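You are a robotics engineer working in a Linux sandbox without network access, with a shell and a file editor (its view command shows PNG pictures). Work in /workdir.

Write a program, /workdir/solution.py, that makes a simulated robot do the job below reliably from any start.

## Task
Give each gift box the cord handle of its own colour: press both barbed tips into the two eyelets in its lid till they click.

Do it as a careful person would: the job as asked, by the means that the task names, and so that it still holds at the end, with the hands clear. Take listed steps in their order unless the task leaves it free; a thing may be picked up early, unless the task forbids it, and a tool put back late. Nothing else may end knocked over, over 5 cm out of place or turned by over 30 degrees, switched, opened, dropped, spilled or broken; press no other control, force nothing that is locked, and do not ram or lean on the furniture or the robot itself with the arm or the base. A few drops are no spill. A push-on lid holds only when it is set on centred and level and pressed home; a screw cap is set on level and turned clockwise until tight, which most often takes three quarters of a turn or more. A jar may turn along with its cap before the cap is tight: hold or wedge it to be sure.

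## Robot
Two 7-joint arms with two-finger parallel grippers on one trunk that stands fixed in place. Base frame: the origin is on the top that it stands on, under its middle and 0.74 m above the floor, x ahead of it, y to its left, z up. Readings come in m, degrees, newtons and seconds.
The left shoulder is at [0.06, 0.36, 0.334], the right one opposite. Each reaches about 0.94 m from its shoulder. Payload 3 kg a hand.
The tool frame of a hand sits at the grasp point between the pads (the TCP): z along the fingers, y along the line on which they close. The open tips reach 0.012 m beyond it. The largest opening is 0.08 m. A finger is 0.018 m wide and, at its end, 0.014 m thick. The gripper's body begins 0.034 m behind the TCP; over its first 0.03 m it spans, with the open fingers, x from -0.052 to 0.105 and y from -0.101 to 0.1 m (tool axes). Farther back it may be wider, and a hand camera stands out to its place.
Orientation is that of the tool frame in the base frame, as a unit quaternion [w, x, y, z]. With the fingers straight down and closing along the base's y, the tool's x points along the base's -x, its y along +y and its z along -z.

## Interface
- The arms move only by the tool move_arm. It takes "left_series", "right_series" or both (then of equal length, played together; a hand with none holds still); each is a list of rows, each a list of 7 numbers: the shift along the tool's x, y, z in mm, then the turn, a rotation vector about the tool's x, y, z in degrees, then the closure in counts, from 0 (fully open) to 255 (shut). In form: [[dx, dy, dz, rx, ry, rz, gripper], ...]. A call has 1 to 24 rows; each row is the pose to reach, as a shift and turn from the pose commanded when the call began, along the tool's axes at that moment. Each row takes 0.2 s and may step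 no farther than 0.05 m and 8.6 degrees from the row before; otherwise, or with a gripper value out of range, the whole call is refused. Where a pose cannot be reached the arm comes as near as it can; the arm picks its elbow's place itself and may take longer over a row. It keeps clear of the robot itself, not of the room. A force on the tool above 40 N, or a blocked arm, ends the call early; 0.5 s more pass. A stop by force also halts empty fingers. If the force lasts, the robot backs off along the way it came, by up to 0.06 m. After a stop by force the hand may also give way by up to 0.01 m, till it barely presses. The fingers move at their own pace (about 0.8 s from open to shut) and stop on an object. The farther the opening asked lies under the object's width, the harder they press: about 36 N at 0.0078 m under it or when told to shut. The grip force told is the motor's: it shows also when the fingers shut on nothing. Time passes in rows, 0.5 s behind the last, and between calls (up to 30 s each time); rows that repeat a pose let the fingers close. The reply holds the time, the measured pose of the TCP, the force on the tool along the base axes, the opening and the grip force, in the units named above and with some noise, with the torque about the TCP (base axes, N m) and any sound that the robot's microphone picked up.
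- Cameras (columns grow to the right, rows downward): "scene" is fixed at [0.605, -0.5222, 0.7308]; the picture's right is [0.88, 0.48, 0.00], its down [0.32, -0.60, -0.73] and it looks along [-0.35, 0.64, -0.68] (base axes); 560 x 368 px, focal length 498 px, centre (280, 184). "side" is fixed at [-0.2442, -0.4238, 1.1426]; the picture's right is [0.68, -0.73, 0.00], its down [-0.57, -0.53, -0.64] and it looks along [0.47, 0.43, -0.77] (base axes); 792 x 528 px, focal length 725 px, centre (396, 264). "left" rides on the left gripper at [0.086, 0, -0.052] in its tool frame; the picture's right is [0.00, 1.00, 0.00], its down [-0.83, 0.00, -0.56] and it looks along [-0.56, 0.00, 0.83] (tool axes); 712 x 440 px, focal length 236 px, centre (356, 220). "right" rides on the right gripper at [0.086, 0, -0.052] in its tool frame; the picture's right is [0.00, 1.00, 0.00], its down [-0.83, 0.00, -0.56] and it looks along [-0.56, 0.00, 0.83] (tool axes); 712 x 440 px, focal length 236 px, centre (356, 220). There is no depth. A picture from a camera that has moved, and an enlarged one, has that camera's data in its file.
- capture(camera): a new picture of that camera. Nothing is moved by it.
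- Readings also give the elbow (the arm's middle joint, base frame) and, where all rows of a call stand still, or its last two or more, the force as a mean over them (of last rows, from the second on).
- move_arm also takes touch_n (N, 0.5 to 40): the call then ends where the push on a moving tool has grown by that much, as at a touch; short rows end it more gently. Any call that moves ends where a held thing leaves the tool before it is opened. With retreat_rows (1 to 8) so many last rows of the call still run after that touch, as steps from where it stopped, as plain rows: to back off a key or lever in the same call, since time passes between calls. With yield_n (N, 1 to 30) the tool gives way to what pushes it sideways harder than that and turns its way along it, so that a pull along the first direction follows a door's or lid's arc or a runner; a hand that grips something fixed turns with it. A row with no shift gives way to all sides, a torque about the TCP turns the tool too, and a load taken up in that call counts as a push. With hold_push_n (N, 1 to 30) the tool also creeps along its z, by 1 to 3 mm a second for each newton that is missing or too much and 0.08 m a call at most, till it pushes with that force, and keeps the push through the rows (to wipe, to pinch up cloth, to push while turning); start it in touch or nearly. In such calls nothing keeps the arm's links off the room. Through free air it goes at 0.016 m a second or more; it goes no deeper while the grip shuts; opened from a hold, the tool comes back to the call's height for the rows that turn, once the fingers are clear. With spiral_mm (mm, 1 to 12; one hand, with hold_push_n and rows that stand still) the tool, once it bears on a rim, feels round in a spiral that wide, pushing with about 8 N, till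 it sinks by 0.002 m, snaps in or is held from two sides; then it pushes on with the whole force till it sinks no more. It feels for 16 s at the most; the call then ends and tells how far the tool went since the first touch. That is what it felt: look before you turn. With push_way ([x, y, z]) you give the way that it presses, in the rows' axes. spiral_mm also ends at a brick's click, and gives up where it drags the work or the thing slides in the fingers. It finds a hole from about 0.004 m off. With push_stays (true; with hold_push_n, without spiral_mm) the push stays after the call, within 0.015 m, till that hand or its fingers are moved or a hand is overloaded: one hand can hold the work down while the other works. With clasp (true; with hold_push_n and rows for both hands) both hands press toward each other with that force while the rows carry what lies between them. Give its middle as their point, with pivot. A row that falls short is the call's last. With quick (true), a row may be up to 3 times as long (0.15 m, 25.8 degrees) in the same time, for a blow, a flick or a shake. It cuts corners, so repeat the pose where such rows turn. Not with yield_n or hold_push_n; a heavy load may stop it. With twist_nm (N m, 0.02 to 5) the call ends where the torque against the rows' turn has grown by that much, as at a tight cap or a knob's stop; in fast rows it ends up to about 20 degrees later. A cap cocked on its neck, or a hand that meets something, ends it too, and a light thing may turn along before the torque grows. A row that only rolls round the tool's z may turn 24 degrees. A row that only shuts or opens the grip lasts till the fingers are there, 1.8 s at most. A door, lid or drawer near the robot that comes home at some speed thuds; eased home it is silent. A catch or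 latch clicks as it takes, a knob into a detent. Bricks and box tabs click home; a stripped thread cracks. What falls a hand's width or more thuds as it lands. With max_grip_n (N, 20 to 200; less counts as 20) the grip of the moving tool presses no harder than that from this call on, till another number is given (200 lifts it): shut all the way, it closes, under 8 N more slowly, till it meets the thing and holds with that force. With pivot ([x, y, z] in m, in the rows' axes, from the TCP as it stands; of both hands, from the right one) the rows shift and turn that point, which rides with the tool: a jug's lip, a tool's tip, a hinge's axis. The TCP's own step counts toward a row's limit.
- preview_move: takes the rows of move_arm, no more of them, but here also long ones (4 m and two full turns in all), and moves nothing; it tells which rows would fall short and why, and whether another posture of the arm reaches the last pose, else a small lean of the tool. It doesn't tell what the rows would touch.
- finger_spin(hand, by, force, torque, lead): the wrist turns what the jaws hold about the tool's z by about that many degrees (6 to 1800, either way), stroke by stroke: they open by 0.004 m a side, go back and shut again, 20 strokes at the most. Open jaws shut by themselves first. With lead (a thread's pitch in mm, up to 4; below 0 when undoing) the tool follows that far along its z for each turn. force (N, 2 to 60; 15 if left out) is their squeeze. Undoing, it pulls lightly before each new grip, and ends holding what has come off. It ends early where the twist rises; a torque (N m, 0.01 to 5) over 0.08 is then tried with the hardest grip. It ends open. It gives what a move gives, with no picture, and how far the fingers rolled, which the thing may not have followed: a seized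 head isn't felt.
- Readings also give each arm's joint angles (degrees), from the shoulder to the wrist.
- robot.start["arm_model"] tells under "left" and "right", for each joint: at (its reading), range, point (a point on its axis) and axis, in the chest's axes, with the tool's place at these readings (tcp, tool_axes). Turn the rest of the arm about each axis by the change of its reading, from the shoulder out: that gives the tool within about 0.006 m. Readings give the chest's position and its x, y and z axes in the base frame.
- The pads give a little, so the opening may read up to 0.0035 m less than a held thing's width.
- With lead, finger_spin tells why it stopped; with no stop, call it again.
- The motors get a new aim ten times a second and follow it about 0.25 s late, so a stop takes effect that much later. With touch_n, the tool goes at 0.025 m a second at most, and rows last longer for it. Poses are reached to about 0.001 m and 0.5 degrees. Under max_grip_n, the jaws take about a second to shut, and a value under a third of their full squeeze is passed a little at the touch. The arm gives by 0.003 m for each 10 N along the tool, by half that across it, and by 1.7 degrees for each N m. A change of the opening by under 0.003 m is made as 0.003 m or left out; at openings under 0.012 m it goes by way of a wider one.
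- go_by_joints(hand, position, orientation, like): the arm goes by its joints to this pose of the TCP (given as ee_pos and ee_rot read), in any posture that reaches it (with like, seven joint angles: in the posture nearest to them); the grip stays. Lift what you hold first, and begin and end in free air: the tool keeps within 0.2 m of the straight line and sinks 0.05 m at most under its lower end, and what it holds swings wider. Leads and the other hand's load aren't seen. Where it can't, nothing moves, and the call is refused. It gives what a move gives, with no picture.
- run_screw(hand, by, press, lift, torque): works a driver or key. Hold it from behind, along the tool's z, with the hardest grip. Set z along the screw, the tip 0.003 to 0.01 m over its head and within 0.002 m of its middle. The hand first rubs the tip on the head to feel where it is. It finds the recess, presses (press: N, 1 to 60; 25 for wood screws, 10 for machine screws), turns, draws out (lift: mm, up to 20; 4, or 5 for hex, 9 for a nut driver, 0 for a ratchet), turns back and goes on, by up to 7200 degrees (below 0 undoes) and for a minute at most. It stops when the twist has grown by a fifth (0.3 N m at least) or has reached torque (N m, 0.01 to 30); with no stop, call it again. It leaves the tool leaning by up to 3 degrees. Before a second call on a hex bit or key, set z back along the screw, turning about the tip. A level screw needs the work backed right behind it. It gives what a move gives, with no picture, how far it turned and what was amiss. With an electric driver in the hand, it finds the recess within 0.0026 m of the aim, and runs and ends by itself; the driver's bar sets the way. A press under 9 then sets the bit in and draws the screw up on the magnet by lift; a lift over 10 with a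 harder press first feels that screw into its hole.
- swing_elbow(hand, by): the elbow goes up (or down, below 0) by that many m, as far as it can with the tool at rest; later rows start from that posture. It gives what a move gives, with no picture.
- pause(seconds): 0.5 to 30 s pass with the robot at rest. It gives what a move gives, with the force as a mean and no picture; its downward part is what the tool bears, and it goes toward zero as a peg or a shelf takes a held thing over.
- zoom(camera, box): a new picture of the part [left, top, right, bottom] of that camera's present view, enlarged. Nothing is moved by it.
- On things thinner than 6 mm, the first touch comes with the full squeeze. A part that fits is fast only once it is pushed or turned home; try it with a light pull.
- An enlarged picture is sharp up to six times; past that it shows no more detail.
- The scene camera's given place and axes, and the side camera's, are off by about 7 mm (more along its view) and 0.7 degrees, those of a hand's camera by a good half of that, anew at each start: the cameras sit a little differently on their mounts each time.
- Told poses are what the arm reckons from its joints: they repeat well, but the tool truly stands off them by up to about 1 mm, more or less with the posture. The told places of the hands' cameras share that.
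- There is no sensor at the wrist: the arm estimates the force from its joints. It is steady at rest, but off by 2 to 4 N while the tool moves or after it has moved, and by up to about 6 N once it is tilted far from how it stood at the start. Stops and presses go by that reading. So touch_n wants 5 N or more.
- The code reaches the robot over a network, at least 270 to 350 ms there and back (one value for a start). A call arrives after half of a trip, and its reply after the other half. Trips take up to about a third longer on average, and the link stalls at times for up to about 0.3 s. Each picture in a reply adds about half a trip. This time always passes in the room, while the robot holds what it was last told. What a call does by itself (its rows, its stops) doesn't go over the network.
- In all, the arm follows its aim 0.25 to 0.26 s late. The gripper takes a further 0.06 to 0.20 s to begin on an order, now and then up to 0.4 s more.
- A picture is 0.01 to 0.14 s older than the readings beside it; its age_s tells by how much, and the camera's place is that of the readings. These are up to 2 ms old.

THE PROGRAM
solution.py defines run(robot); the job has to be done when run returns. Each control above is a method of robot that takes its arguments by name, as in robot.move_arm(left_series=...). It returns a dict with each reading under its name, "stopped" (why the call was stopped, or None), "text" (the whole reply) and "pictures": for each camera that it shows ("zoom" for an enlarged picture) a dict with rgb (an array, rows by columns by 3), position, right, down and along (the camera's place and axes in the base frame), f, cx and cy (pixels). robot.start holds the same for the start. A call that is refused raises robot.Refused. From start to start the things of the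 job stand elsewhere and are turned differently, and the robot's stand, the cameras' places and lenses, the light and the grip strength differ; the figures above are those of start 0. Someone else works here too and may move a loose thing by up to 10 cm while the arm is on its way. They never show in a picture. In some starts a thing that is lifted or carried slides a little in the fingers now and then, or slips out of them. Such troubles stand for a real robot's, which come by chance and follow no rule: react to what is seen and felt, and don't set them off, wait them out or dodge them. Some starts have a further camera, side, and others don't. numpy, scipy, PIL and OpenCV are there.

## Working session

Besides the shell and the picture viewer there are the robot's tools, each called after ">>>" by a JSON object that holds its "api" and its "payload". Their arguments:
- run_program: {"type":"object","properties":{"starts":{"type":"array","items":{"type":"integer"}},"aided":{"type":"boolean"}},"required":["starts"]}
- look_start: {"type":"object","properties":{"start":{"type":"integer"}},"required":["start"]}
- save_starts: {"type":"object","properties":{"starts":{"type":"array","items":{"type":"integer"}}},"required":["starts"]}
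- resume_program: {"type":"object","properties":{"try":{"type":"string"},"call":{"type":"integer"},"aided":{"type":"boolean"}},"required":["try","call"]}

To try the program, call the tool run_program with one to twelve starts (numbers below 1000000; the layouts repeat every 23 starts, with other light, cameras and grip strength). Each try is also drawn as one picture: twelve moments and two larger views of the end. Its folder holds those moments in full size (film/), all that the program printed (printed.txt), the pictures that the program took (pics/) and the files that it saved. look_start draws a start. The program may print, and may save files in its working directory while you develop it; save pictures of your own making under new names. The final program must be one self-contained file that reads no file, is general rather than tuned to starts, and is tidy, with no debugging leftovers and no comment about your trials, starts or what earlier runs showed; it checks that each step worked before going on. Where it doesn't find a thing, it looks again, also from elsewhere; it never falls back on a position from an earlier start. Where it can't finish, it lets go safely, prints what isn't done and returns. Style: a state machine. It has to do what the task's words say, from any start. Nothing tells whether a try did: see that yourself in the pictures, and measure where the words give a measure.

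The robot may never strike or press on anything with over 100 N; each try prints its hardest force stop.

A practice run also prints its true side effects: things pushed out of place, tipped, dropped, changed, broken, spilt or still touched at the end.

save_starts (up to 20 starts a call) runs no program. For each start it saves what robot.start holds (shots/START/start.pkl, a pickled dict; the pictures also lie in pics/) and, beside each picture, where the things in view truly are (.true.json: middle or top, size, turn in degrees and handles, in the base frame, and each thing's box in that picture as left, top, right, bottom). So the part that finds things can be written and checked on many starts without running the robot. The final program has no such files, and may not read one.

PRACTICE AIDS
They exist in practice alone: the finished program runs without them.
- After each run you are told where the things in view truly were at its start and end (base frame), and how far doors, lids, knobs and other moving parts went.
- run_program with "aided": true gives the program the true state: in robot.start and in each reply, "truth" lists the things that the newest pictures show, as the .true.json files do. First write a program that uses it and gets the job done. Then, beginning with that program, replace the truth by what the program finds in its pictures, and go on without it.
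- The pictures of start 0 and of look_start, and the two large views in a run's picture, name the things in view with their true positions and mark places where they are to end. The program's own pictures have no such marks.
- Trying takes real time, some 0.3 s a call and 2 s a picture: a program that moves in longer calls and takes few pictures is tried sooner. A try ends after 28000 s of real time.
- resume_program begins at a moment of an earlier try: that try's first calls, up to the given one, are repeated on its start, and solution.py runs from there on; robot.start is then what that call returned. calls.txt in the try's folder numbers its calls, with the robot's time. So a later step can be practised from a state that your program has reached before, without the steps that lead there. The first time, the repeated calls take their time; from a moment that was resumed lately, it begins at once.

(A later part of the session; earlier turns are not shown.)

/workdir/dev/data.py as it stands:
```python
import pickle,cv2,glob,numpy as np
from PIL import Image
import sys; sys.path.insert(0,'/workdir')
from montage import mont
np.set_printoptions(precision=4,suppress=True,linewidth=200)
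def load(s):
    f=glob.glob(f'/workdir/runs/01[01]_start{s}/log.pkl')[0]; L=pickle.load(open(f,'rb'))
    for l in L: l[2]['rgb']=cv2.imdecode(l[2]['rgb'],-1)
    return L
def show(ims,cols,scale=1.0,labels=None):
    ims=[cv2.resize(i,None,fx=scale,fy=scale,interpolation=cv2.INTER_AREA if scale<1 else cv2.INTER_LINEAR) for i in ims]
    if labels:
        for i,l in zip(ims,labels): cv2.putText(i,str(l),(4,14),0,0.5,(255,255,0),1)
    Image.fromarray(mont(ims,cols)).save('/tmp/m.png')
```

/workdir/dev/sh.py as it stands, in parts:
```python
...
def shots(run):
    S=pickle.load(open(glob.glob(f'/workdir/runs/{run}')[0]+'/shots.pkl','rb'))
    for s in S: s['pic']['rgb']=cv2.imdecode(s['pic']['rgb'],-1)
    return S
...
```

```bash
cd /workdir && cat dev/dbg.py; cat dev/sh.py; cat lg.sh; grep -n "" runs/038_start14/log.txt | sed -n 1,200p | cut -c1-230
```

```text
# ---- development wrapper
import pickle, time, traceback
np.set_printoptions(precision=4, suppress=True, linewidth=220)
TIME_OUT = 900
MORE_STATES = ()
def hook(spy, cur, log, seq): pass
class Spy:
    def __init__(s, robot, log):
        s.r, s.log, s.start, s.Refused, s.n, s.t, s.truth = robot, log, robot.start, robot.Refused, 0, 0.0, robot.start.get('truth')
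        s.known = {}
    def __getattr__(s, name):
        def call(**k):
            s.n += 1
            try: r = getattr(s.r, name)(**k)
            except s.Refused as e:
                s.log(f'    #{s.n} {name} REFUSED {str(e)[:200]}'); raise
            s.t = r.get('time_s', s.t); s.truth = r.get('truth', s.truth)
            side = k.get('hand') or k.get('camera') or ('left' if 'left_series' in k else 'right')
            o = f'    #{s.n} {s.t:.1f} {name} {side[0]}'
            if name == 'preview_move': o += ' ' + r['text'][:200].replace('\n', ' ')
            elif name in ('move_arm', 'go_by_joints'):
                if name == 'move_arm': o += ' n%d %s' % (len(k[side + '_series']), np.round(k[side + '_series'][-1], 1))
                else: o += ' like %s' % np.round(k['like'])
                o += ' -> %s F %s w %.4f q %s' % (np.array(r[side + '_ee_pos']), np.array(r[side + '_wrist_force']), r[side + '_gripper_width'], np.round(r[side + '_joint angles']))
                if r['stopped']: o += ' STOPPED ' + str(r['stopped'])
            o += ''.join(' <' + l + '>' for l in r.get('text', '').split('\n') if 'heard' in l)
            s.log(o)
            for t in r.get('truth') or []:
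                if 'gift' in t['name']:
                    c = np.r_[t['centre'], t['yaw'] / 1000]; old = s.known.get(t['name'])
                    if old is not None and np.abs(c - old).max() > 0.0025: s.log(f'    TRUTH moved {t["name"]} {old} -> {c}')
                    if old is None or np.abs(c - old).max() > 0.0025: s.known[t['name']] = c
            return r
        return call
SHORT = dict(survey='S', choose='c', approach='a', grasp='g', carry='C', locate_eyelet='l', line_up='u', aim='m', reseat='X', put_away='A', press='P', lay_down='L', regrip='R', let_go='o ', finish='F', start='', find_boxes='', calibrate='', recover='!', look_again='k', brush='b', sweep='W')
SHORT.update({k: '[' + k + ']' for k in MORE_STATES})
real_run = run
def run(robot):
    import functools
    f = open('log.txt', 'w')
    def log(x): f.write(x + '\n'); f.flush()
    spy = Spy(robot, log); seq = []; shots = []; worlds = {}; cur = {}
    look = Arm.look
    def spy_look(arm, *a):
        job = cur['job']; v = look(arm, *a); p = dict(v.picture); p['rgb'] = cv2.imencode('.png', p['rgb'])[1]
        shots.append(dict(n=spy.n, state=seq[-1], side=arm.side, pic=p, mount=arm.mount, place=arm.place, turn=arm.turn, args=a, truth=spy.truth,
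                          hold=job.hold and (job.hold.nose, job.hold.slant), hue=job.tip and job.box.hue, width=float(arm.read('gripper_width')),
                          boxes=[(b.hue, b.middle, b.angle, list(b.seated)) for b in job.world.boxes], foot=job.world.chart_foot))
        return v
    Arm.look = spy_look
    fh = fit_hold
    def spy_fit(view, place, turn, hold, *a):
        h = fh(view, place, turn, hold, *a); log('    hold %s %.1f -> %s' % (hold.nose * 1000, hold.slant, h and '%s %.1f y%.1f' % (h.nose * 1000, h.slant, h.yaw))); return h
    globals()['fit_hold'] = spy_fit
    fta = Job.find_tip_again
    def spy_again(job, *a):
        o = job.tip; ok = fta(job, *a); t = job.tip; d = 1000 * (t.grip - o.grip)
        log('    tip %s -> ' % o.front + ('along %.1f side %.1f turn %.0f s%.2f' % (d @ heading(o.angle), d @ heading(o.angle + 90), wrap(t.angle - o.angle), t.score) if ok else 'not found'))
        return ok
    Job.find_tip_again = spy_again
    def wrapped(name, method):
        @functools.wraps(method)
        def state(job):
            cur['job'] = job; cur['state'] = name
            t0 = time.process_time(); log(f'{name} @{spy.t:.1f} #{spy.n}'); seq.append(name)
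            W = job.world
            if name in ('choose', 'carry', 'lay_down', 'put_away') + MORE_STATES:
                ix = W.boxes.index
                worlds[spy.n, name] = dict(boxes=[(b.hue, b.middle, b.angle, list(b.seated), b.mishaps) for b in W.boxes], foot=W.chart_foot,
                    tips=[(ix(t.box), t.front, t.angle, t.score, t.covered) for t in W.tips], cords={ix(b): c for b, c in W.cords.items()},
                    hold=job.hold and (job.hold.nose, job.hold.slant), box=job.tip and ix(job.box), side=job.arm.side, joints=job.arm.joints, mounts=[a.mount for a in job.arms])
            try: nxt = method(job)
            except Exception:
                log(traceback.format_exc()); print(traceback.format_exc()[-500:]); raise
            if name in ('survey', 'find_boxes', 'locate_eyelet', 'line_up'): log('  boxes ' + '; '.join('%d %s %.1f %s m%d' % (b.hue, b.middle[:2], b.angle, np.array(b.seated, int), b.mishaps) for b in W.boxes))
            if name in ('locate_eyelet', 'line_up', 'look_again', 'reseat', 'press') and job.eyelet is not None: log('  eyelet %s felt %.4f' % (job.eyelet, job.felt_lid))
            if name == 'survey': log('  tips ' + '; '.join('%d %s %.0f s%.2f c%d' % (t.box.hue, t.front.round(3), t.angle, t.score, t.covered) for t in W.tips))
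            if name == 'calibrate': log('  mounts ' + ' '.join(str(a.mount * 1000) for a in job.arms))
            if name in ('choose', 'carry', 'lay_down') and job.plan and job.tip: log('  plan %s hue %d cost %.1f first %s last %s about %s' % (job.plan.arm.side, job.box.hue, job.plan.cost, job.plan.poses[0].round(3), job.plan.poses[-1].round(3), job.plan.about if isinstance(job.plan.about, int) else ''))
            log('  cpu %.1f' % (time.process_time() - t0))
            if spy.t > TIME_OUT: log('TIME OUT'); return None
            return nxt
        return state
    for name in SHORT: setattr(Job, name, wrapped(name, getattr(Job, name)))
    hook(spy, cur, log, seq)
    real_run(spy)
    pickle.dump(shots, open('shots.pkl', 'wb'))
    pickle.dump((worlds, {k: v for k, v in robot.start.items() if k != 'truth'}), open('worlds.pkl', 'wb'))
    print('%.0f s' % spy.t, ''.join(SHORT.get(x, x) for x in seq), [sum(b.seated) for b in cur['job'].world.boxes])
import sys,pickle,cv2,numpy as np,glob
sys.path.insert(0,'/workdir/dev')
from data import show
def shots(run):
    S=pickle.load(open(glob.glob(f'/workdir/runs/{run}')[0]+'/shots.pkl','rb'))
    for s in S: s['pic']['rgb']=cv2.imdecode(s['pic']['rgb'],-1)
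    return S
if __name__=='__main__':
    # sh.py run cols scale filter(expr on s)
    S=[s for s in shots(sys.argv[1]) if eval(sys.argv[4],dict(s,np=np,r=s['args'][1] if s['args'] else 0))]
    show([s['pic']['rgb'] for s in S],int(sys.argv[2]),float(sys.argv[3]),['%d %s'%(s['n'],s['state']) for s in S]); print(len(S))
#!/bin/bash
# lg.sh run from to : condensed log between call numbers
awk -v a=${2:-0} -v b=${3:-99999} '{ if (match($0,/#[0-9]+/)) n=substr($0,RSTART+1,RLENGTH-1)+0; if (n>=a && n<=b) print }' /workdir/runs/$1/log.txt | grep -vE "zoom|capture|cpu|is in reach" | sed 's/ n[0-9]* \[[^]]*\]//; s/like \[[^]]*\]//; s/  */ /g' | cut -c1-${4:-170}
1:start @0.0 #0
2:    #1 1.5 move_arm r n4 [  60.     0.  -111.7    0.     0.     0.   165.8] -> [ 0.4883 -0.1111  0.4505] F [ 0.  -1.2 -0.1] w 0.0281 q [ 22. -12.   7. 115.   2.  78.  29.]
3:    #2 3.4 move_arm l n5 [  58.9   -0.8 -139.7   -0.3   -0.     0.   165.8] -> [0.4625 0.3917 0.4503] F [-0.5  0.9 -0.3] w 0.0281 q [ -5. -29.   0. 130.   0.  78.  -5.]
4:    #3 5.4 go_by_joints l like [  0. -40.   0. 100.   0. 120.   0.] -> [0.2997 0.3598 0.6858] F [ 0.3  2.2 -0.1] w 0.0281 q [ -0. -40.   0. 100.   0. 120.  -0.]
5:    #4 7.7 go_by_joints r like [  0. -40.   0. 100.   0. 120.   0.] -> [ 0.2993 -0.3605  0.6853] F [-0.1 -0.2  0.1] w 0.0281 q [  0. -40.  -0. 100.   0. 120.   0.]
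6:  cpu 0.1
7:find_boxes @7.7 #4
8:    #5 10.0 go_by_joints r like [ 44.  -7.  -0. 112.  14.  90.  42.] -> [0.3626 0.0002 0.4215] F [ 0.6 -0.6  1.2] w 0.0281 q [ 44.  -7.  -0. 112.  14.  90.  42.]
9:    #6 10.0 zoom r
10:  boxes -79 [0.3771 0.269 ] 87.4 [0 0] m0; -21 [0.4052 0.0835] 75.3 [0 0] m0; 130 [ 0.3464 -0.1155] 97.6 [0 0] m0
11:  cpu 0.2
12:calibrate @10.0 #6
13:    #7 11.8 go_by_joints r like [ 44.  -7.  -0. 112.  14.  90.  42.] -> [0.3626 0.0001 0.4219] F [ 0.3 -0.7  1.3] w 0.0281 q [ 44.  -7.  -0. 112.  14.  90.  42.]
14:    #8 11.8 zoom r
15:    #9 14.9 go_by_joints r like [ 56.   8.   4. 139. -29.  29.  85.] -> [0.3215 0.079  0.1635] F [0.7 0.4 0.7] w 0.0281 q [ 51.   8.  10. 139. -30.  29.  86.]
16:    #10 14.9 capture r
17:    #11 18.6 go_by_joints r like [ 54.  10.  -0. 117.  -0.  68.  -1.] -> [0.3658 0.0631 0.2435] F [-1.1 -1.1  0.5] w 0.0281 q [ 50.  10.   4. 117.  -1.  68.  -1.]
18:    #12 18.6 capture r
19:    #13 21.1 go_by_joints r like [ 46.  22.   1. 111.  19.  66.  36.] -> [0.4008 0.0788 0.1748] F [-0.5 -1.   2.1] w 0.0281 q [ 46.  22.   1. 111.  19.  66.  36.]
20:    #14 21.1 capture r
21:    #15 24.0 go_by_joints r like [ 51.   5.   2. 128.  20.  44.  94.] -> [0.3655 0.0954 0.2434] F [ 0.3  0.9 -0.7] w 0.0281 q [ 54.   5.  -1. 128.  21.  44.  94.]
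22:    #16 24.0 capture r
23:    #17 28.2 go_by_joints r like [  0. -40.   0. 100.   0. 120.   0.] -> [ 0.2989 -0.3603  0.6857] F [0.4 1.4 0.1] w 0.0281 q [  0. -40.  -0. 100.   0. 120.   0.]
24:    #18 30.7 go_by_joints l like [ 44.  -7.  -0. 112.  14.  90.  42.] -> [ 0.3629 -0.0002  0.4215] F [-1.4  2.1  1.1] w 0.0281 q [ 43.  -7.   1. 112.  14.  90.  42.]
25:    #19 30.7 zoom l
26:    #20 34.0 go_by_joints l like [ 47.  -9.   1. 161. -32.  21.  78.] -> [0.3227 0.0633 0.1631] F [-1.4  0.5  0. ] w 0.0281 q [ 44.  -9.   4. 161. -31.  20.  77.]
27:    #21 34.0 capture l
28:    #22 36.9 go_by_joints l like [ 47. -12.  -5. 147.  20.  45.  83.] -> [0.3668 0.0469 0.2428] F [-0.7  1.3 -0.2] w 0.0281 q [ 46. -12.  -5. 147.  20.  45.  82.]
29:    #23 36.9 capture l
30:    #24 39.8 go_by_joints l like [ 35.   9.   1. 131.  16.  62.  26.] -> [0.4015 0.0633 0.1744] F [-0.8  0.8 -0.7] w 0.0281 q [ 35.   9.   1. 131.  16.  62.  26.]
31:    #25 39.8 capture l
32:    #26 42.3 go_by_joints l like [ 44.  -7.  -0. 139.  -3.  63.  -9.] -> [0.3662 0.0787 0.2429] F [-0.7  1.1 -1.1] w 0.0281 q [ 38.  -8.   5. 139.  -2.  63. -10.]
33:    #27 42.3 capture l
34:  mounts [-3.7453  3.5414 -0.619   6.0882 -1.8916 12.3015] [ 1.1323 -3.8057 -2.3288 -9.5881 16.3533 -1.6676]
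35:  cpu 1.7
36:survey @42.3 #27
37:    #28 45.5 go_by_joints l like [ 44.  -7.  -0. 112.  14.  90.  42.] -> [0.3626 0.     0.422 ] F [-1.3  0.5 -1.3] w 0.0281 q [ 42.  -7.   2. 112.  14.  90.  42.]
38:    #29 45.5 zoom l
39:  boxes -79 [0.3807 0.2643] 86.8 [0 0] m0; -21 [0.407 0.077] 74.7 [0 0] m0; 130 [ 0.3461 -0.1226] 97.0 [0 0] m0
40:  tips -79 [ 0.271 -0.036  0.006] -26 s1.24 c0; -79 [0.296 0.019 0.006] -25 s1.24 c0; -21 [ 0.241 -0.098  0.006] -35 s1.17 c0; -21 [ 0.205 -0.147  0.006] -37 s1.16 c0; 130 [0.232 0.232 0.006] 22 s1.19 c0; 130 [0.254 0.176 0.006
41:  cpu 1.1
42:choose @45.5 #29
43:    #30 69.0 go_by_joints l like [  0. -40.   0. 100.   0. 120.   0.] -> [0.2991 0.3606 0.6856] F [-0.7  0.  -0.4] w 0.0281 q [  0. -40.  -0. 100.  -0. 120.  -0.]
44:  plan right hue 130 cost 2.7 first [  0.237   0.169   0.34  201.862 -43.   ] last [  0.237   0.169   0.016 201.862 -43.   ] about 
45:  cpu 19.7
46:approach @69.0 #30
47:    #31 72.1 go_by_joints r like [ 73.  -6.   5. 132. -56.  42. -84.] -> [0.2366 0.1688 0.3397] F [-0.6  0.4  1. ] w 0.0281 q [ 69.  -6.   9. 132. -56.  42. -84.]
48:    #32 72.1 preview_move r every row is in reach
49:    #33 74.7 move_arm r n7 [-145.7   -1.1  155.8    0.3   -0.1    0.1  165.8] -> [0.2357 0.1695 0.127 ] F [-1.   2.2  0.9] w 0.0281 q [ 71.  19.   6. 131. -88.  35. -48.]
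50:    #34 74.7 zoom l
51:    #35 74.7 capture r
52:    #36 74.7 zoom r
53:    tip [0.2542 0.1759 0.0063] -> along 1.8 side 2.1 turn -0 s1.28
54:    #37 78.0 move_arm r n3 [-49.9  -1.2  56.8  -0.3  -0.1   0.4 165.8] -> [0.2372 0.1719 0.0502] F [-0.7  1.3  0.3] w 0.0281 q [ 71.  30.   5. 126. -98.  36. -37.]
55:    #38 78.0 zoom r
56:    tip [0.2552 0.1785 0.0063] -> along 0.2 side -0.1 turn -0 s1.30
57:    #39 80.8 move_arm r n2 [-22.8   0.8  24.9  -0.4   0.1  -0.1 165.8] -> [0.2379 0.1713 0.0172] F [-1.1  1.   1.6] w 0.0281 q [  71.   35.    5.  123. -101.   36.  -33.]
58:  cpu 0.5
59:grasp @80.8 #39
60:    #40 82.5 move_arm r n3 [  0.   0.   0.   0.   0.   0. 255.] -> [0.2378 0.1713 0.0171] F [-1.1  0.7  1.2] w 0.0116 q [  71.   35.    5.  123. -101.   36.  -34.]
61:    #41 83.7 move_arm r n1 [ 22.4   0.1 -24.1   0.1   0.    0.1 255. ] -> [0.2373 0.1711 0.0502] F [0.3 1.2 0.2] w 0.0116 q [ 71.  30.   5. 126. -98.  36. -37.]
62:    #42 83.7 zoom r
63:    hold [15.335   0.     28.9585] 42.9 -> [15.6904  0.2687 29.3925] 42.9 y0.8
64:  cpu 0.4
65:carry @83.7 #42
66:    #43 87.2 move_arm r n9 [ 196.9   -1.5 -212.6   -0.2    0.    -0.2  255. ] -> [0.2373 0.172  0.3403] F [-1.7  1.7 -1. ] w 0.0116 q [ 67.  -6.  11. 132. -55.  42. -84.]
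67:    #44 87.2 zoom r
68:    hold [15.6904  0.2687 29.3925] 42.9 -> [15.2344  0.3127 28.8423] 42.9 y0.9
69:    #45 87.2 zoom l
70:    #46 87.2 capture r
71:    #47 94.3 go_by_joints r like [  30.  -38.   28.  150.  -11.   69. -120.] -> [ 0.2872 -0.1007  0.35  ] F [-0.8 -0.1  0.3] w 0.0116 q [  30.  -38.   29.  150.  -10.   69. -120.]
72:    #48 97.1 go_by_joints r like [ -34.  -48.   23.  157.   23.   80. -156.] -> [ 0.3367 -0.374   0.3202] F [-0.8  1.8 -0.7] w 0.0116 q [ -30.  -47.   19.  158.   21.   79. -154.]
73:    #49 97.1 preview_move r every row is in reach
74:  plan right hue 130 cost 2.7 first [  0.337  -0.374   0.32  130.     12.146] last [  0.386  -0.2     0.145 130.     47.146] about 0
75:  cpu 3.4
76:locate_eyelet @97.1 #49
77:    #50 97.1 zoom r
78:    hold [15.2344  0.3127 28.8423] 42.9 -> [14.8742  0.1908 28.4015] 42.9 y0.4
79:    #51 97.1 zoom l
80:    #52 97.1 capture r
81:    #53 97.1 zoom r
82:    #54 103.6 move_arm r n4 [ 16.8   0.   78.4  -0.1  -4.9   0.  255. ] -> [ 0.3364 -0.3738  0.24  ] F [-1.8 -1.1  1.7] w 0.0116 q [ -30.  -37.   21.  164.   24.   68. -156.]
83:    #55 105.3 move_arm r n4 [-48.2 -57.9  26.9   0.3  -8.3   0.1 255. ] -> [ 0.3462 -0.2945  0.2278] F [ 0.2 -0.7 -0.7] w 0.0116 q [ -23.  -30.   26.  161.   34.   69. -151.]
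84:    #56 106.7 move_arm r n3 [-26.  -45.   48.8  -0.3 -10.    0.2 255. ] -> [ 0.3524 -0.232   0.1952] F [0.  0.  0.4] w 0.0116 q [ -19.  -17.   29.  157.   41.   66. -149.]
85:    #57 108.2 move_arm r n3 [ -2.6 -38.7  63.1   0.2  -6.9  -0.2 255. ] -> [ 0.3572 -0.178   0.1452] F [ 0.  -0.5 -0.2] w 0.0116 q [ -16.   -1.   32.  153.   47.   58. -150.]
86:    #58 109.5 move_arm r n2 [  9.5  -9.8  27.2  -0.1  -4.8  -0.1 255. ] -> [ 0.3572 -0.1631  0.1181] F [ 1.2 -1.7  0.7] w 0.0116 q [ -16.    8.   32.  151.   48.   56. -153.]
87:  boxes -79 [0.3807 0.2643] 86.8 [0 0] m0; -21 [0.407 0.077] 74.7 [0 0] m0; 130 [ 0.3461 -0.1192] 96.9 [0 0] m0
88:  eyelet [ 0.3505 -0.1549  0.0605] felt 0.0605
89:  cpu 2.6
90:line_up @109.5 #58
91:    #59 109.5 zoom r
92:    hold [14.8742  0.1908 28.4015] 42.9 -> [15.09    0.2664 28.6686] 42.9 y0.4
93:    #60 109.5 zoom r
94:  boxes -79 [0.3807 0.2643] 86.8 [0 0] m0; -21 [0.407 0.077] 74.7 [0 0] m0; 130 [ 0.3461 -0.1192] 96.9 [0 0] m0
95:  eyelet [ 0.3503 -0.1551  0.0605] felt 0.0605
96:  cpu 0.4
97:aim @109.5 #60
98:    #61 112.2 move_arm r n2 [ 16.2  -0.1  14.9  -0.1  -0.2  -0.  255. ] -> [ 0.3576 -0.1634  0.0961] F [ 1.4 -0.5  0.3] w 0.0116 q [ -15.   12.   31.  150.   48.   53. -154.]
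99:    #62 112.2 zoom r
100:    hold [15.09    0.2664 28.6686] 42.9 -> [14.6956 -0.0034 28.1838] 42.9 y0.1
101:  cpu 0.3
102:press @112.2 #62
103:    #63 114.3 move_arm r n2 [  4.4  -0.    4.1   0.    0.    0.  255. ] -> [ 0.3577 -0.1633  0.0904] F [ 0.   0.2 -0.4] w 0.0116 q [ -15.   14.   31.  150.   48.   52. -154.]
104:    #64 115.5 move_arm r n2 [  1.5   0.    1.4   0.    0.    0.  255. ] -> [ 0.3576 -0.1634  0.0887] F [-0.6 -0.4  2.2] w 0.0116 q [ -15.   14.   31.  150.   48.   51. -155.]
105:    #65 116.8 move_arm r n2 [  1.5   0.    1.4   0.    0.    0.  255. ] -> [ 0.3578 -0.1636  0.0878] F [-1.3 -0.6  4.3] w 0.0116 q [ -15.   14.   31.  150.   48.   51. -155.]
106:    #66 118.0 move_arm r n2 [  1.5  -0.    1.4   0.    0.    0.  255. ] -> [ 0.3576 -0.1633  0.0852] F [-0.1  1.3  4.6] w 0.0116 q [ -15.   15.   31.  150.   48.   51. -155.]
107:    #67 119.3 move_arm r n2 [  2.   -0.    2.2   0.    0.    0.  255. ] -> [ 0.3578 -0.1634  0.0843] F [-0.8 -1.9  9.5] w 0.0116 q [ -15.   15.   31.  149.   47.   51. -155.]
108:    #68 120.5 move_arm r n2 [  2.2   0.3   2.1   0.    0.    0.  255. ] -> [ 0.3579 -0.1635  0.0801] F [ 0.  -1.3  8.6] w 0.0116 q [ -15.   16.   31.  149.   47.   50. -155.] <heard: snap>
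109:    #69 121.8 move_arm r n2 [  1.8  -0.    1.7   0.    0.    0.  255. ] -> [ 0.3577 -0.1634  0.0786] F [-2.4 -2.  13.6] w 0.0116 q [ -15.   16.   31.  149.   47.   50. -155.]
110:    #70 123.1 move_arm r n2 [ -1.5  -0.   -1.4   0.    0.    0.  255. ] -> [ 0.3576 -0.1634  0.0787] F [-1.3 -2.2  6.5] w 0.0116 q [ -15.   16.   31.  149.   47.   50. -155.]
111:  eyelet [ 0.3503 -0.1551  0.0605] felt 0.0605
112:  cpu 0.0
113:let_go @123.1 #70
114:    #71 125.3 move_arm r n3 [  0.    0.    0.    0.    0.    0.  165.8] -> [ 0.3576 -0.1634  0.0786] F [-1.5  0.   1.8] w 0.0275 q [ -15.   16.   31.  149.   47.   50. -155.]
115:    #72 127.4 move_arm r n6 [-18.4   0.  -77.    0.   -0.   -0.  165.8] -> [ 0.3855 -0.1962  0.1437] F [-1.8  0.6 -0.8] w 0.0275 q [ -18.    6.   28.  147.   42.   63. -152.]
116:    #73 128.6 move_arm r n2 [-41.4   0.1 -38.2   0.   -0.   -0.1 165.8] -> [ 0.385  -0.1962  0.2004] F [0.7 0.1 1. ] w 0.0275 q [ -19.   -4.   28.  147.   43.   72. -148.]
117:  cpu 0.0
118:survey @128.6 #73
119:    #74 134.2 go_by_joints r like [ 44.  -7.  -0. 112.  14.  90.  42.] -> [0.363  0.0004 0.4214] F [-1.7 -1.4  1.3] w 0.0275 q [ 42.  -7.   2. 112.  14.  90.  42.]
120:    #75 134.2 zoom r
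121:  boxes -79 [0.381  0.2659] 86.6 [0 0] m0; -21 [0.4067 0.0793] 74.6 [0 0] m0; 130 [ 0.3453 -0.1194] 96.9 [1 0] m0
122:  tips -79 [ 0.27  -0.033  0.006] -25 s1.24 c0; -79 [0.296 0.022 0.006] -24 s1.23 c0; -21 [ 0.239 -0.095  0.006] -36 s1.17 c0; -21 [ 0.204 -0.143  0.006] -37 s1.14 c0; 130 [ 0.358 -0.26   0.006] -80 s1.18 c0
123:  cpu 1.0
124:choose @134.2 #75
125:    #76 151.3 go_by_joints r like [  0. -40.   0. 100.   0. 120.   0.] -> [ 0.2988 -0.3605  0.6855] F [-0.3 -0.3  0.3] w 0.0275 q [ -0. -40.  -0. 100.   0. 120.   0.]
126:  plan left hue 130 cost 0.5 first [ 0.355 -0.241  0.14  99.633 14.   ] last [ 0.355 -0.241  0.016 99.633 14.   ] about 
127:  cpu 13.5
128:approach @151.3 #76
129:    #77 154.7 go_by_joints l like [ 28. -14.   6.  84.  -6.  95. -95.] -> [0.4651 0.1076 0.6913] F [-1.1  3.1 -1. ] w 0.0281 q [ 27. -14.   6.  84.  -6.  94. -95.]
130:    #78 157.9 go_by_joints l like [  56.   42.   12.   84.  -12.   69. -189.] -> [ 0.3551 -0.2414  0.1403] F [-0.5  1.1  0.1] w 0.0281 q [  54.   42.   14.   83.  -14.   69. -188.]
131:    #79 157.9 preview_move l every row is in reach
132:    #80 159.3 move_arm l n1 [  3.    0.2  13.9  -0.    0.   -0.1 165.8] -> [ 0.3548 -0.2408  0.1263] F [-1.5  0.5 -0.4] w 0.0281 q [  54.   44.   14.   84.  -14.   68. -188.]
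133:    #81 159.3 zoom r
134:    #82 159.3 capture l
135:    #83 159.3 zoom l
136:    tip [ 0.358  -0.2598  0.0063] -> along 1.5 side -0.4 turn -1 s1.22
137:    #84 162.5 move_arm l n3 [ 19.9   0.6  72.5   0.3   0.    1.4 165.8] -> [ 0.3541 -0.2431  0.051 ] F [-1.9  1.1  0.1] w 0.0281 q [  54.   51.   14.   82.  -17.   62. -188.]
138:    #85 162.5 zoom l
139:    tip [ 0.3574 -0.2614  0.0063] -> along 2.7 side 1.0 turn 5 s1.05
140:    #86 165.4 move_arm l n2 [ 10.6  -1.5  33.3  -1.2   0.   -4.7 165.8] -> [ 0.3557 -0.2445  0.0158] F [-1.3  1.9  2.6] w 0.0281 q [  55.   56.   13.   80.  -16.   60. -184.]
141:  cpu 0.4
142:grasp @165.4 #86
143:    #87 167.0 move_arm l n3 [  0.   0.   0.   0.   0.   0. 255.] -> [ 0.3557 -0.2445  0.0157] F [-1.5  1.1  1.1] w 0.0113 q [  55.   56.   13.   80.  -16.   60. -184.]
144:    #88 168.1 move_arm l n1 [ -8.4  -0.  -33.3  -0.1  -0.    0.  255. ] -> [ 0.356  -0.2442  0.0504] F [-0.7  0.2 -0.9] w 0.0113 q [  55.   52.   12.   81.  -14.   62. -185.]
145:    #89 168.1 zoom l
146:    hold [32.9364 -0.      1.4007] -14.1 -> [31.5233 -0.8679 -0.3078] -14.1 y-2.0
147:  cpu 2.3
148:carry @168.1 #89
149:    #90 172.4 move_arm l n3 [-19.4  -0.1 -77.2  -0.1  -0.    0.  255. ] -> [ 0.3562 -0.244   0.1295] F [-1.6  1.2 -1.2] w 0.0111 q [  54.   44.   14.   82.  -14.   69. -185.]
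150:    #91 172.4 zoom l
151:    hold [31.5233 -0.8679 -0.3078] -14.1 -> [31.6997 -0.8835 -0.081 ] -14.1 y-0.4
152:    #92 172.4 zoom r
153:    #93 172.4 capture l
154:  plan left hue 130 cost 0.5 first [ 0.355 -0.241  0.14  99.633 14.   ] last [ 0.355 -0.241  0.016 99.633 14.   ] about 
155:  cpu 2.4
156:lay_down @172.4 #93
157:    #94 182.4 go_by_joints l like [  43.   63.   42.   62.  -38.   82. -173.] -> [ 0.3443 -0.2988  0.1202] F [-2.6  3.5 -1. ] w 0.0111 q [  44.   62.   41.   62.  -37.   82. -173.]
158:    #95 182.4 preview_move l every row is in reach
159:    #96 184.4 move_arm l n4 [ 18.7   0.4  75.8  -0.   -0.    0.2 255. ] -> [ 0.3435 -0.2983  0.0427] F [-1.   2.6  0.3] w 0.0111 q [  45.   69.   38.   61.  -39.   76. -172.]
160:    #97 186.3 move_arm l n1 [  6.6  -0.3  24.7  -0.   -0.    0.2 255. ] -> [ 0.3439 -0.2984  0.0167] F [-1.1  0.   2. ] w 0.0111 q [  46.   72.   37.   59.  -39.   75. -173.]
161:  plan left hue 130 cost 2.5 first [  0.344  -0.299   0.12  465.     14.132] last [  0.345  -0.298   0.14  465.    -36.   ] about 
162:  cpu 4.4
163:regrip @186.3 #97
164:    #98 188.0 move_arm l n3 [  0.    0.    0.    0.    0.    0.  197.6] -> [ 0.3441 -0.2984  0.0164] F [-1.  -0.1  2. ] w 0.0181 q [  46.   72.   37.   59.  -39.   75. -173.]
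165:    #99 190.6 move_arm l n8 [ -1.4  -0.7  -4.9  -0.1  50.2  -0.3 197.6] -> [ 0.3436 -0.2985  0.0218] F [-0.3  0.3  0.6] w 0.0181 q [  51.   56.    7.   91.  -83.   -7. -116.]
166:    #100 190.6 zoom l
167:    tip [ 0.3497 -0.3164  0.0063] -> along -4.8 side 0.6 turn -1 s1.25
168:    #101 192.5 move_arm l n2 [ -7.1  -1.9   1.3   0.5  -0.1   0.3 197.6] -> [ 0.3454 -0.2935  0.018 ] F [1.  0.  3.3] w 0.0181 q [  53.   56.    4.   90.  -89.   -8. -109.]
169:  cpu 0.2
170:grasp @192.5 #101
171:    #102 194.2 move_arm l n3 [  0.   0.   0.   0.   0.   0. 255.] -> [ 0.3443 -0.2933  0.0175] F [-1.  -0.4  4.1] w 0.0111 q [  53.   56.    4.   90.  -91.   -8. -107.]
172:    #103 195.2 move_arm l n1 [ 19.1  -0.  -26.3  -0.    0.   -0.  255. ] -> [ 0.345  -0.2929  0.0486] F [ 0.5  1.2 -1.1] w 0.0111 q [  48.   52.   10.   96.  -81.   -5. -120.]
173:    #104 195.2 zoom l
174:    hold [18.4466  0.     27.226 ] 36.0 -> [22.4743  0.0565 24.8416] 36.0 y0.9
175:  cpu 2.1
176:carry @195.2 #104
177:    #105 199.2 move_arm l n3 [ 47.8  -0.4 -65.9  -0.2   0.   -0.2 255. ] -> [ 0.3447 -0.2934  0.1294] F [-0.5  1.8  1.2] w 0.0111 q [  35.   43.   27.  105.  -68.    4. -139.]
178:    #106 199.2 zoom l
179:    hold [22.4743  0.0565 24.8416] 36.0 -> [22.1542  0.1223 24.4647] 36.0 y0.5
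180:    #107 199.2 zoom r
181:    #108 199.2 capture l
182:    #109 206.3 go_by_joints l like [  79.   20.  -19.  123.  -98.   12. -170.] -> [ 0.3401 -0.1872  0.171 ] F [ 0.4  1.3 -1.8] w 0.0111 q [  76.   20.  -17.  123.  -99.   12. -169.]
183:    #110 208.7 go_by_joints l like [ 123.   15.  -63.  140. -128.   20. -200.] -> [ 0.3352 -0.0805  0.1724] F [-0.4  0.1 -1.1] w 0.0111 q [ 121.   14.  -60.  140. -127.   21. -201.]
184:    #111 208.7 preview_move l every row is in reach
185:  plan left hue 130 cost 1.5 first [  0.335  -0.08    0.173 -30.     54.03 ] last [  0.293  -0.056   0.141 -30.     54.03 ] about 1
186:  cpu 2.3
187:locate_eyelet @208.7 #111
188:    #112 208.7 zoom l
189:    hold [22.1542  0.1223 24.4647] 36.0 -> [22.5201 -2.3677 24.9001] 36.0 y0.0
190:    #113 208.7 zoom r
191:    #114 208.7 capture l
192:    #115 208.7 zoom l
193:    #116 212.9 move_arm l n2 [-16.3  30.7  24.1   0.   -0.1   0.2 255. ] -> [ 0.3755 -0.0685  0.1711] F [-1.3  1.8 -0.7] w 0.0111 q [ 113.   17.  -58.  136. -136.   18. -195.]
194:    #117 214.4 move_arm l n3 [ 44.2  -0.3  32.4   0.4  -0.1  -0.4 255. ] -> [ 0.3761 -0.0683  0.117 ] F [-0.3  2.6 -1.2] w 0.0111 q [ 104.   25.  -46.  134. -145.   22. -180.]
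195:    #118 215.8 move_arm l n3 [ 20.1 -30.5 -35.   -0.3   0.1  -0.  255. ] -> [ 0.3259 -0.0749  0.1219] F [1.  2.8 0. ] w 0.0111 q [ 113.   22.  -50.  139. -133.   24. -188.]
196:  boxes -79 [0.381  0.2659] 86.6 [0 0] m0; -21 [0.4067 0.0793] 74.6 [0 0] m0; 130 [ 0.3352 -0.1156] 96.9 [1 0] m1
197:  eyelet [ 0.3309 -0.0799  0.0605] felt 0.0605
198:  cpu 0.6
199:line_up @215.8 #118
200:    #119 215.8 zoom l
```

```bash
cd /workdir && sed -n 200,275p runs/038_start14/log.txt | cut -c1-200; python dev/sh.py 038_start14 4 0.6 "104<=n<=140 and side=='left'"
```

```text
    #119 215.8 zoom l
    hold [22.5201 -2.3677 24.9001] 36.0 -> [22.7143 -2.5402 25.1286] 36.0 y0.0
    #120 215.8 zoom l
  boxes -79 [0.381  0.2659] 86.6 [0 0] m0; -21 [0.4067 0.0793] 74.6 [0 0] m0; 130 [ 0.3352 -0.1156] 96.9 [1 0] m1
  eyelet [ 0.3309 -0.0799  0.0605] felt 0.0605
  cpu 0.3
brush @215.8 #120
    #121 221.7 move_arm l n18 [ 19.3   0.8  13.8   0.1   0.    0.3 255. ] -> [ 0.3257 -0.0741  0.098 ] F [ 0.   1.7 -1. ] w 0.0111 q [ 111.   26.  -46.  138. -137.   25. -182.]
    #122 221.7 zoom l
    hold [22.7143 -2.5402 25.1286] 36.0 -> [22.5844 -2.0302 24.9767] 36.0 y0.0
  cpu 0.4
aim @221.7 #122
    #123 223.6 move_arm l n1 [ -0.6  -0.4   0.1  -0.3   0.1  -0.  255. ] -> [ 0.3262 -0.0748  0.0978] F [-1.2  2.1 -0.3] w 0.0111 q [ 111.   26.  -46.  138. -137.   24. -182.]
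    #124 223.6 zoom l
    hold [22.5844 -2.0302 24.9767] 36.0 -> [22.3981 -2.4352 24.7578] 36.0 y0.0
  cpu 0.3
press @223.6 #124
    #125 225.7 move_arm l n2 [  4.9   0.    3.5   0.    0.    0.  255. ] -> [ 0.3258 -0.0749  0.0916] F [-0.6  2.1 -0.4] w 0.0111 q [ 110.   27.  -45.  137. -137.   25. -181.]
    #126 227.0 move_arm l n2 [  1.6   0.    1.2   0.    0.    0.  255. ] -> [ 0.3262 -0.0749  0.09  ] F [-1.1  1.3  0. ] w 0.0111 q [ 110.   27.  -45.  137. -138.   25. -180.]
    #127 228.2 move_arm l n2 [  1.6   0.    1.2   0.    0.    0.  255. ] -> [ 0.3261 -0.075   0.0895] F [-1.6  2.4  4.4] w 0.0111 q [ 110.   27.  -45.  137. -138.   25. -180.]
    #128 229.5 move_arm l n2 [  1.6   0.    1.2   0.    0.    0.  255. ] -> [ 0.326  -0.0752  0.0895] F [-1.2  4.1 10.2] w 0.0111 q [ 110.   28.  -45.  137. -136.   25. -181.]
    #129 230.7 move_arm l n2 [-10.    0.   -7.2   0.    0.    0.  255. ] -> [ 0.326  -0.0751  0.0983] F [ 1.2  4.2 -0.6] w 0.0111 q [ 111.   26.  -46.  138. -136.   24. -183.]
  eyelet [ 0.3309 -0.0799  0.0605] felt 0.0568
  cpu 0.0
look_again @230.7 #129
    #130 232.4 move_arm l n4 [-49.2   0.7 -36.4   0.2  -0.3   0.1 255. ] -> [ 0.326  -0.0743  0.159 ] F [-1.1  1.5 -2.2] w 0.0111 q [ 120.   14.  -58.  141. -129.   23. -199.]
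    #131 232.4 zoom l
    #132 234.4 move_arm l n3 [-33.2  30.4  31.8   0.1   0.3  -0.1 255. ] -> [ 0.3807 -0.0699  0.1682] F [-1.   2.1 -0.7] w 0.0111 q [ 110.   17.  -55.  136. -139.   18. -192.]
    #133 236.0 move_arm l n3 [ 45.1  -0.5  32.7  -0.3   0.1   0.2 255. ] -> [ 0.3796 -0.0712  0.1115] F [0.6 0.9 0.9] w 0.0111 q [ 103.   27.  -46.  133. -144.   21. -181.]
    #134 237.4 move_arm l n3 [ 18.3 -29.  -35.8   0.5  -0.   -0.3 255. ] -> [ 0.3313 -0.0756  0.1189] F [-0.3  1.2 -0.4] w 0.0111 q [ 111.   22.  -48.  138. -136.   23. -187.]
  eyelet [ 0.3354 -0.0822  0.0568] felt 0.0568
  cpu 0.1
line_up @237.4 #134
    #135 237.4 zoom l
    hold [22.3981 -2.4352 24.7578] 36.0 -> [22.5676 -2.5327 24.9581] 36.0 y0.0
    #136 237.4 zoom l
  boxes -79 [0.381  0.2659] 86.6 [0 0] m0; -21 [0.4067 0.0793] 74.6 [0 0] m0; 130 [ 0.3352 -0.1156] 96.9 [1 0] m1
  eyelet [ 0.3356 -0.0819  0.0568] felt 0.0568
  cpu 0.4
brush @237.4 #136
    #137 243.3 move_arm l n18 [ 19.9  -0.8  14.5  -0.3  -0.2  -0.1 255. ] -> [ 0.3311 -0.0764  0.0936] F [ 0.8  1.4 -1.7] w 0.0111 q [ 109.   27.  -45.  137. -137.   24. -181.]
    #138 243.3 zoom l
    hold [22.5676 -2.5327 24.9581] 36.0 -> [22.3449 -2.225  24.6964] 36.0 y0.1
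  cpu 0.4
aim @243.3 #138
    #139 245.2 move_arm l n1 [ -0.6  -0.3  -0.6  -0.1  -0.    0.3 255. ] -> [ 0.3299 -0.0771  0.0948] F [ 0.5  1.7 -1.2] w 0.0111 q [ 110.   27.  -45.  137. -136.   25. -182.]
    #140 245.2 zoom l
    hold [22.3449 -2.225  24.6964] 36.0 -> [22.6071 -2.0525 25.0066] 36.0 y0.0
  cpu 0.4
press @245.2 #140
    #141 247.3 move_arm l n2 [  4.9  -0.    3.5   0.    0.    0.  255. ] -> [ 0.3305 -0.077   0.0886] F [-0.7  1.5  0.9] w 0.0111 q [ 109.   28.  -44.  136. -137.   25. -181.]
    #142 248.6 move_arm l n2 [  1.6  -0.    1.2   0.    0.    0.  255. ] -> [ 0.3308 -0.0767  0.0873] F [0.5 1.6 3.7] w 0.0111 q [ 109.   28.  -44.  136. -137.   25. -181.]
    #143 249.8 move_arm l n2 [  1.6  -0.    1.2   0.    0.    0.  255. ] -> [ 0.331  -0.0771  0.0858] F [1.8 3.5 6.4] w 0.0111 q [ 109.   28.  -44.  136. -137.   26. -181.]
    #144 251.1 move_arm l n2 [  1.6  -0.    1.2   0.    0.    0.  255. ] -> [ 0.331  -0.0767  0.0839] F [2.8 3.2 5.9] w 0.0111 q [ 109.   29.  -44.  136. -137.   26. -180.]
    #145 252.3 move_arm l n2 [  2.4   0.2   1.8   0.    0.    0.  255. ] -> [ 0.3311 -0.0769  0.0829] F [ 1.2  3.9 11.8] w 0.0111 q [ 108.   29.  -43.  136. -137.   26. -180.]
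    #146 253.6 move_arm l n2 [  2.5   0.2   1.7   0.    0.    0.  255. ] -> [ 0.3312 -0.077   0.0819] F [ 1.1  5.6 18.3] w 0.0111 q [ 108.   29.  -43.  136. -137.   26. -180.]
    #147 254.8 move_arm l n2 [  2.5   0.4   1.6   0.    0.    0.  255. ] -> [ 0.3315 -0.0769  0.0775] F [ 0.9  2.4 13.4] w 0.0111 q [ 108.   30.  -42.  136. -138.   26. -179.] <heard: snap>
    #148 256.1 move_arm l n2 [  2.   -0.    1.4   0.    0.    0.  255. ] -> [ 0.3315 -0.077   0.0775] F [ 1.3  5.  20.1] w 0.0111 q [ 108.   30.  -42.  136. -138.   26. -179.]
    #149 257.3 move_arm l n2 [ -4.3   0.   -3.    0.    0.    0.  255. ] -> [ 0.3314 -0.077   0.0775] F [2.  2.  3.6] w 0.0111 q [ 108.   30.  -42.  136. -138.   26. -179.]
  eyelet [ 0.3356 -0.0819  0.0568] felt 0.0568
  cpu 0.0
let_go @257.3 #149
    #150 259.4 move_arm l n3 [  0.    0.    0.    0.    0.    0.  165.8] -> [ 0.3314 -0.077   0.0775] F [-0.9  2.3  0.7] w 0.0281 q [ 108.   30.  -42.  136. -138.   26. -179.]
    #151 261.4 move_arm l n6 [-20.4   0.3 -74.5   0.2  -0.   -0.2 165.8] -> [ 0.289  -0.0517  0.1361] F [-0.1  1.  -0.5] w 0.0281 q [ 119.   11.  -52.  148. -128.   30. -197.]
    #152 263.8 move_arm l n2 [-51.8  -0.2 -37.4  -0.1  -0.    0.2 165.8] -> [ 0.2885 -0.0527  0.2009] F [-0.3  2.9 -1.7] w 0.0281 q [ 158.   34.  -93.  143. -136.    4. -177.]
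  cpu 0.0
survey @263.8 #152
    #153 270.1 go_by_joints l like [ 76.  -9. -30. 112.  10.  89.  45.] -> [0.3627 0.0004 0.4214] F [-0.2  1.6 -0.3] w 0.0281 q [ 80.  -9. -34. 113.  10.  89.  46.]
    #154 270.1 zoom l
  boxes -79 [0.3795 0.2633] 86.8 [0 0] m0; -21 [0.4058 0.0763] 74.8 [0 0] m0; 130 [ 0.3352 -0.1156] 96.9 [1 1] m1
  tips -79 [ 0.27  -0.036  0.006] -24 s1.25 c0; -79 [0.295 0.018 0.006] -26 s1.24 c0; -21 [ 0.203 -0.147  0.006] -38 s1.07 c0; -21 [ 0.239 -0.099  0.006] -36 s1.07 c0
  cpu 0.9
choose @270.1 #154
    #155 287.5 go_by_joints l like [  0. -40.   0. 100.   0. 120.   0.] -> [0.2994 0.3603 0.6853] F [-1.   1.1  0.4] w 0.0281 q [  0. -40.  -0. 100.   0. 120.   0.]
  plan right hue -79 cost 4.2 first [  0.277   0.026   0.34  154.338 -43.   ] last [  0.277   0.026   0.016 154.338 -43.   ] about 
  cpu 12.8
15
```

View /tmp/m.png

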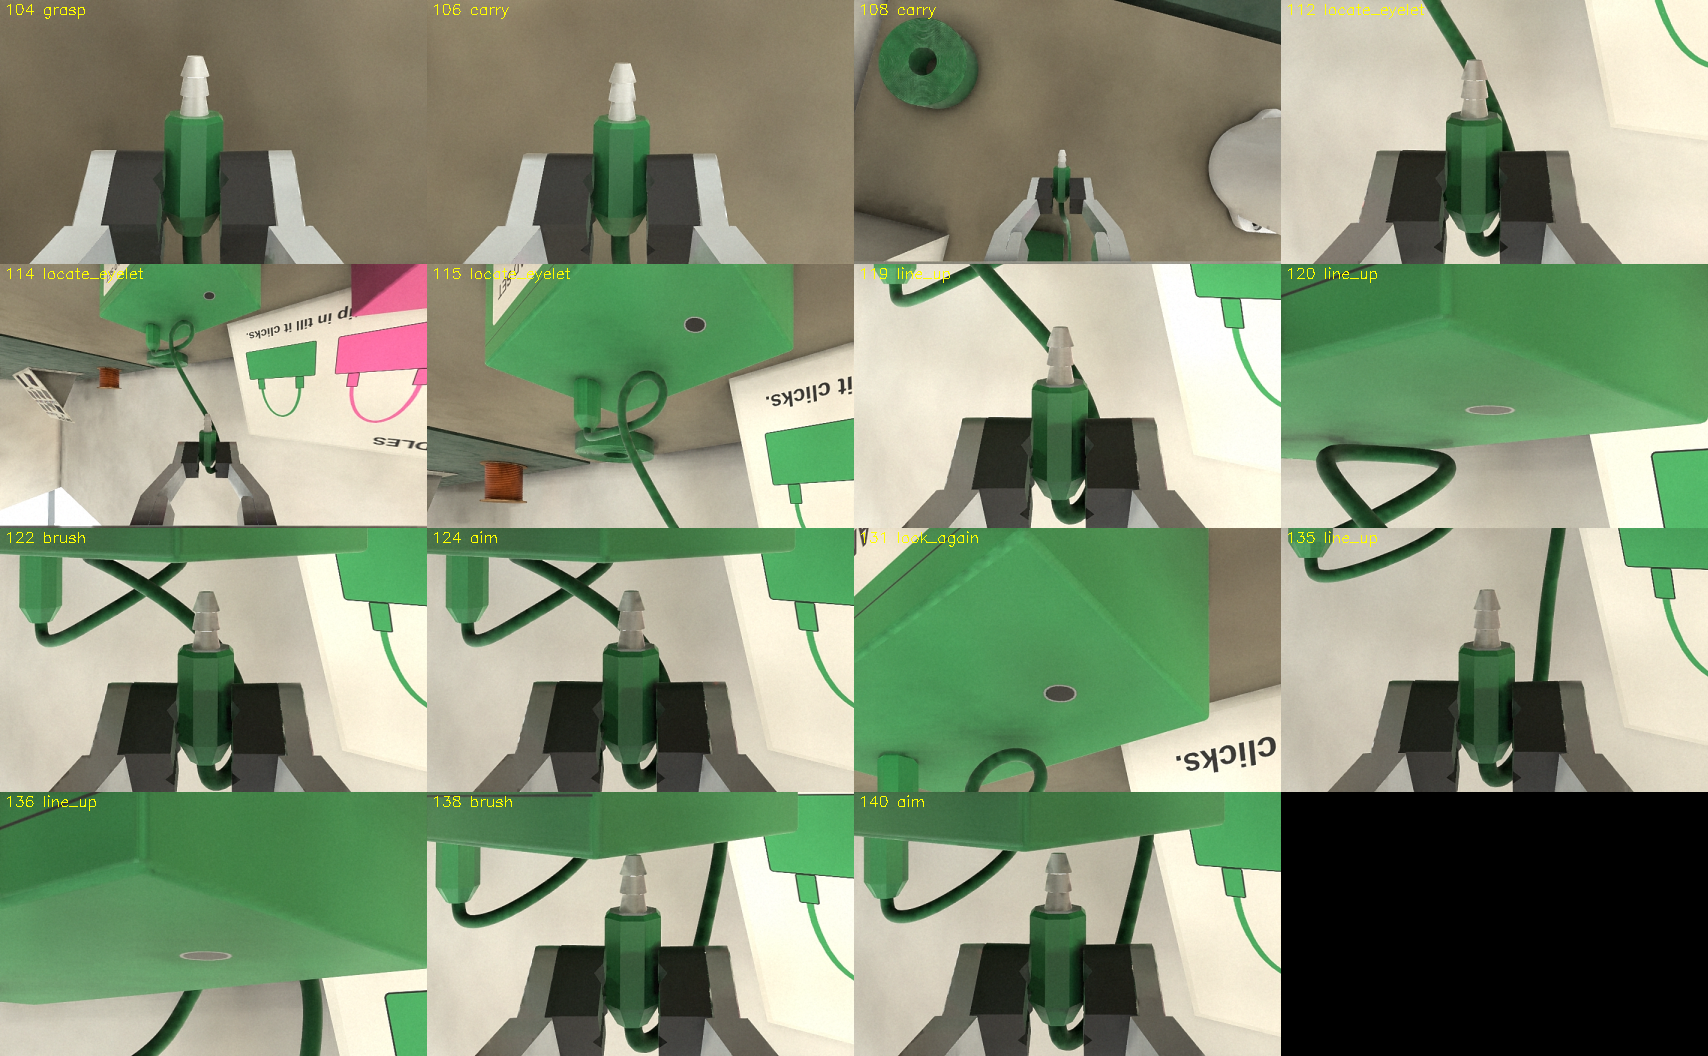

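```bash
cd /workdir && cat > dev/x18.py <<'E'
import sys; sys.path.insert(0,'/workdir/dev')
from sh import shots
import numpy as np
from scipy.spatial.transform import Rotation as R
np.set_printoptions(precision=2,suppress=True,linewidth=200)
CA=np.array([[0.0, 1.0, 0.0], [-0.827, 0.0, -0.562], [-0.562, 0.0, 0.827]]).T
for s in shots(sys.argv[1]):
    if not int(sys.argv[2])<=s['n']<=int(sys.argv[3]): continue
    p=s['pic']; told=np.array([p['right'],p['down'],p['along']]).T
    loc=s['turn'].T@(np.array(p['position'])-s['place'])*1000
    rv=R.from_matrix(CA.T@s['turn'].T@told).as_rotvec(degrees=True)
    print(s['n'],s['side'],s['state'],loc,rv,'f',round(p['f'],1),round(p['cx'],1),round(p['cy'],1),p.get('age_s'))
E
python dev/x18.py 038_start14 100 150
```

```text
100 left regrip [ 86.16   0.49 -51.24] [-0.18 -0.08  0.02] f 783.5 366.0 -39.5 0.023
104 left grasp [ 86.67   1.08 -51.69] [ 0.02  0.03 -0.03] f 806.1 356.0 -9.3 0.027
106 left carry [ 86.7    1.03 -52.52] [0.1  0.12 0.04] f 773.2 356.0 6.6 0.046
107 right carry [ 85.59   0.94 -52.91] [ 0.3  -0.32 -0.34] f 695.4 94.7 522.7 0.046
108 left carry [ 86.52   0.91 -52.4 ] [0.1  0.14 0.03] f 235.5 356.0 220.0 0.036
112 left locate_eyelet [ 87.33  -0.98 -52.05] [-0.01  0.   -0.08] f 772.6 354.4 1.8 0.028
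113 right locate_eyelet [ 85.59   1.04 -52.91] [ 0.3  -0.32 -0.34] f 695.4 94.7 522.7 0.044
114 left locate_eyelet [ 87.33  -0.98 -52.05] [-0.01 -0.   -0.08] f 235.5 356.0 220.0 0.033
115 left locate_eyelet [ 87.33  -0.98 -52.05] [-0.01 -0.   -0.08] f 450.5 460.3 420.9 0.051
119 left line_up [ 87.34  -1.03 -51.69] [ 0.01 -0.06 -0.06] f 773.2 375.7 6.6 0.021
120 left line_up [ 87.34  -1.03 -51.69] [ 0.02 -0.07 -0.06] f 1090.6 374.5 430.7 0.048
122 left brush [ 87.49  -0.67 -52.2 ] [ 0.06  0.01 -0.08] f 776.2 375.8 7.4 0.04
124 left aim [ 87.18  -1.06 -52.29] [ 0.05  0.02 -0.05] f 773.2 372.4 6.6 0.05
131 left look_again [ 87.14  -0.41 -52.23] [-0.01 -0.07 -0.06] f 740.1 374.9 660.0 0.022
135 left line_up [ 87.09  -1.06 -52.06] [ 0.14 -0.05 -0.06] f 776.2 375.8 4.1 0.044
136 left line_up [ 87.09  -1.06 -52.06] [ 0.14 -0.06 -0.04] f 1102.2 393.4 440.0 0.024
138 left brush [ 87.24  -0.77 -52.16] [-0.04 -0.03 -0.02] f 773.2 375.7 6.6 0.027
140 left aim [ 87.31  -0.66 -51.99] [ 0.07 -0.01 -0.13] f 773.2 372.4 3.3 0.03
```

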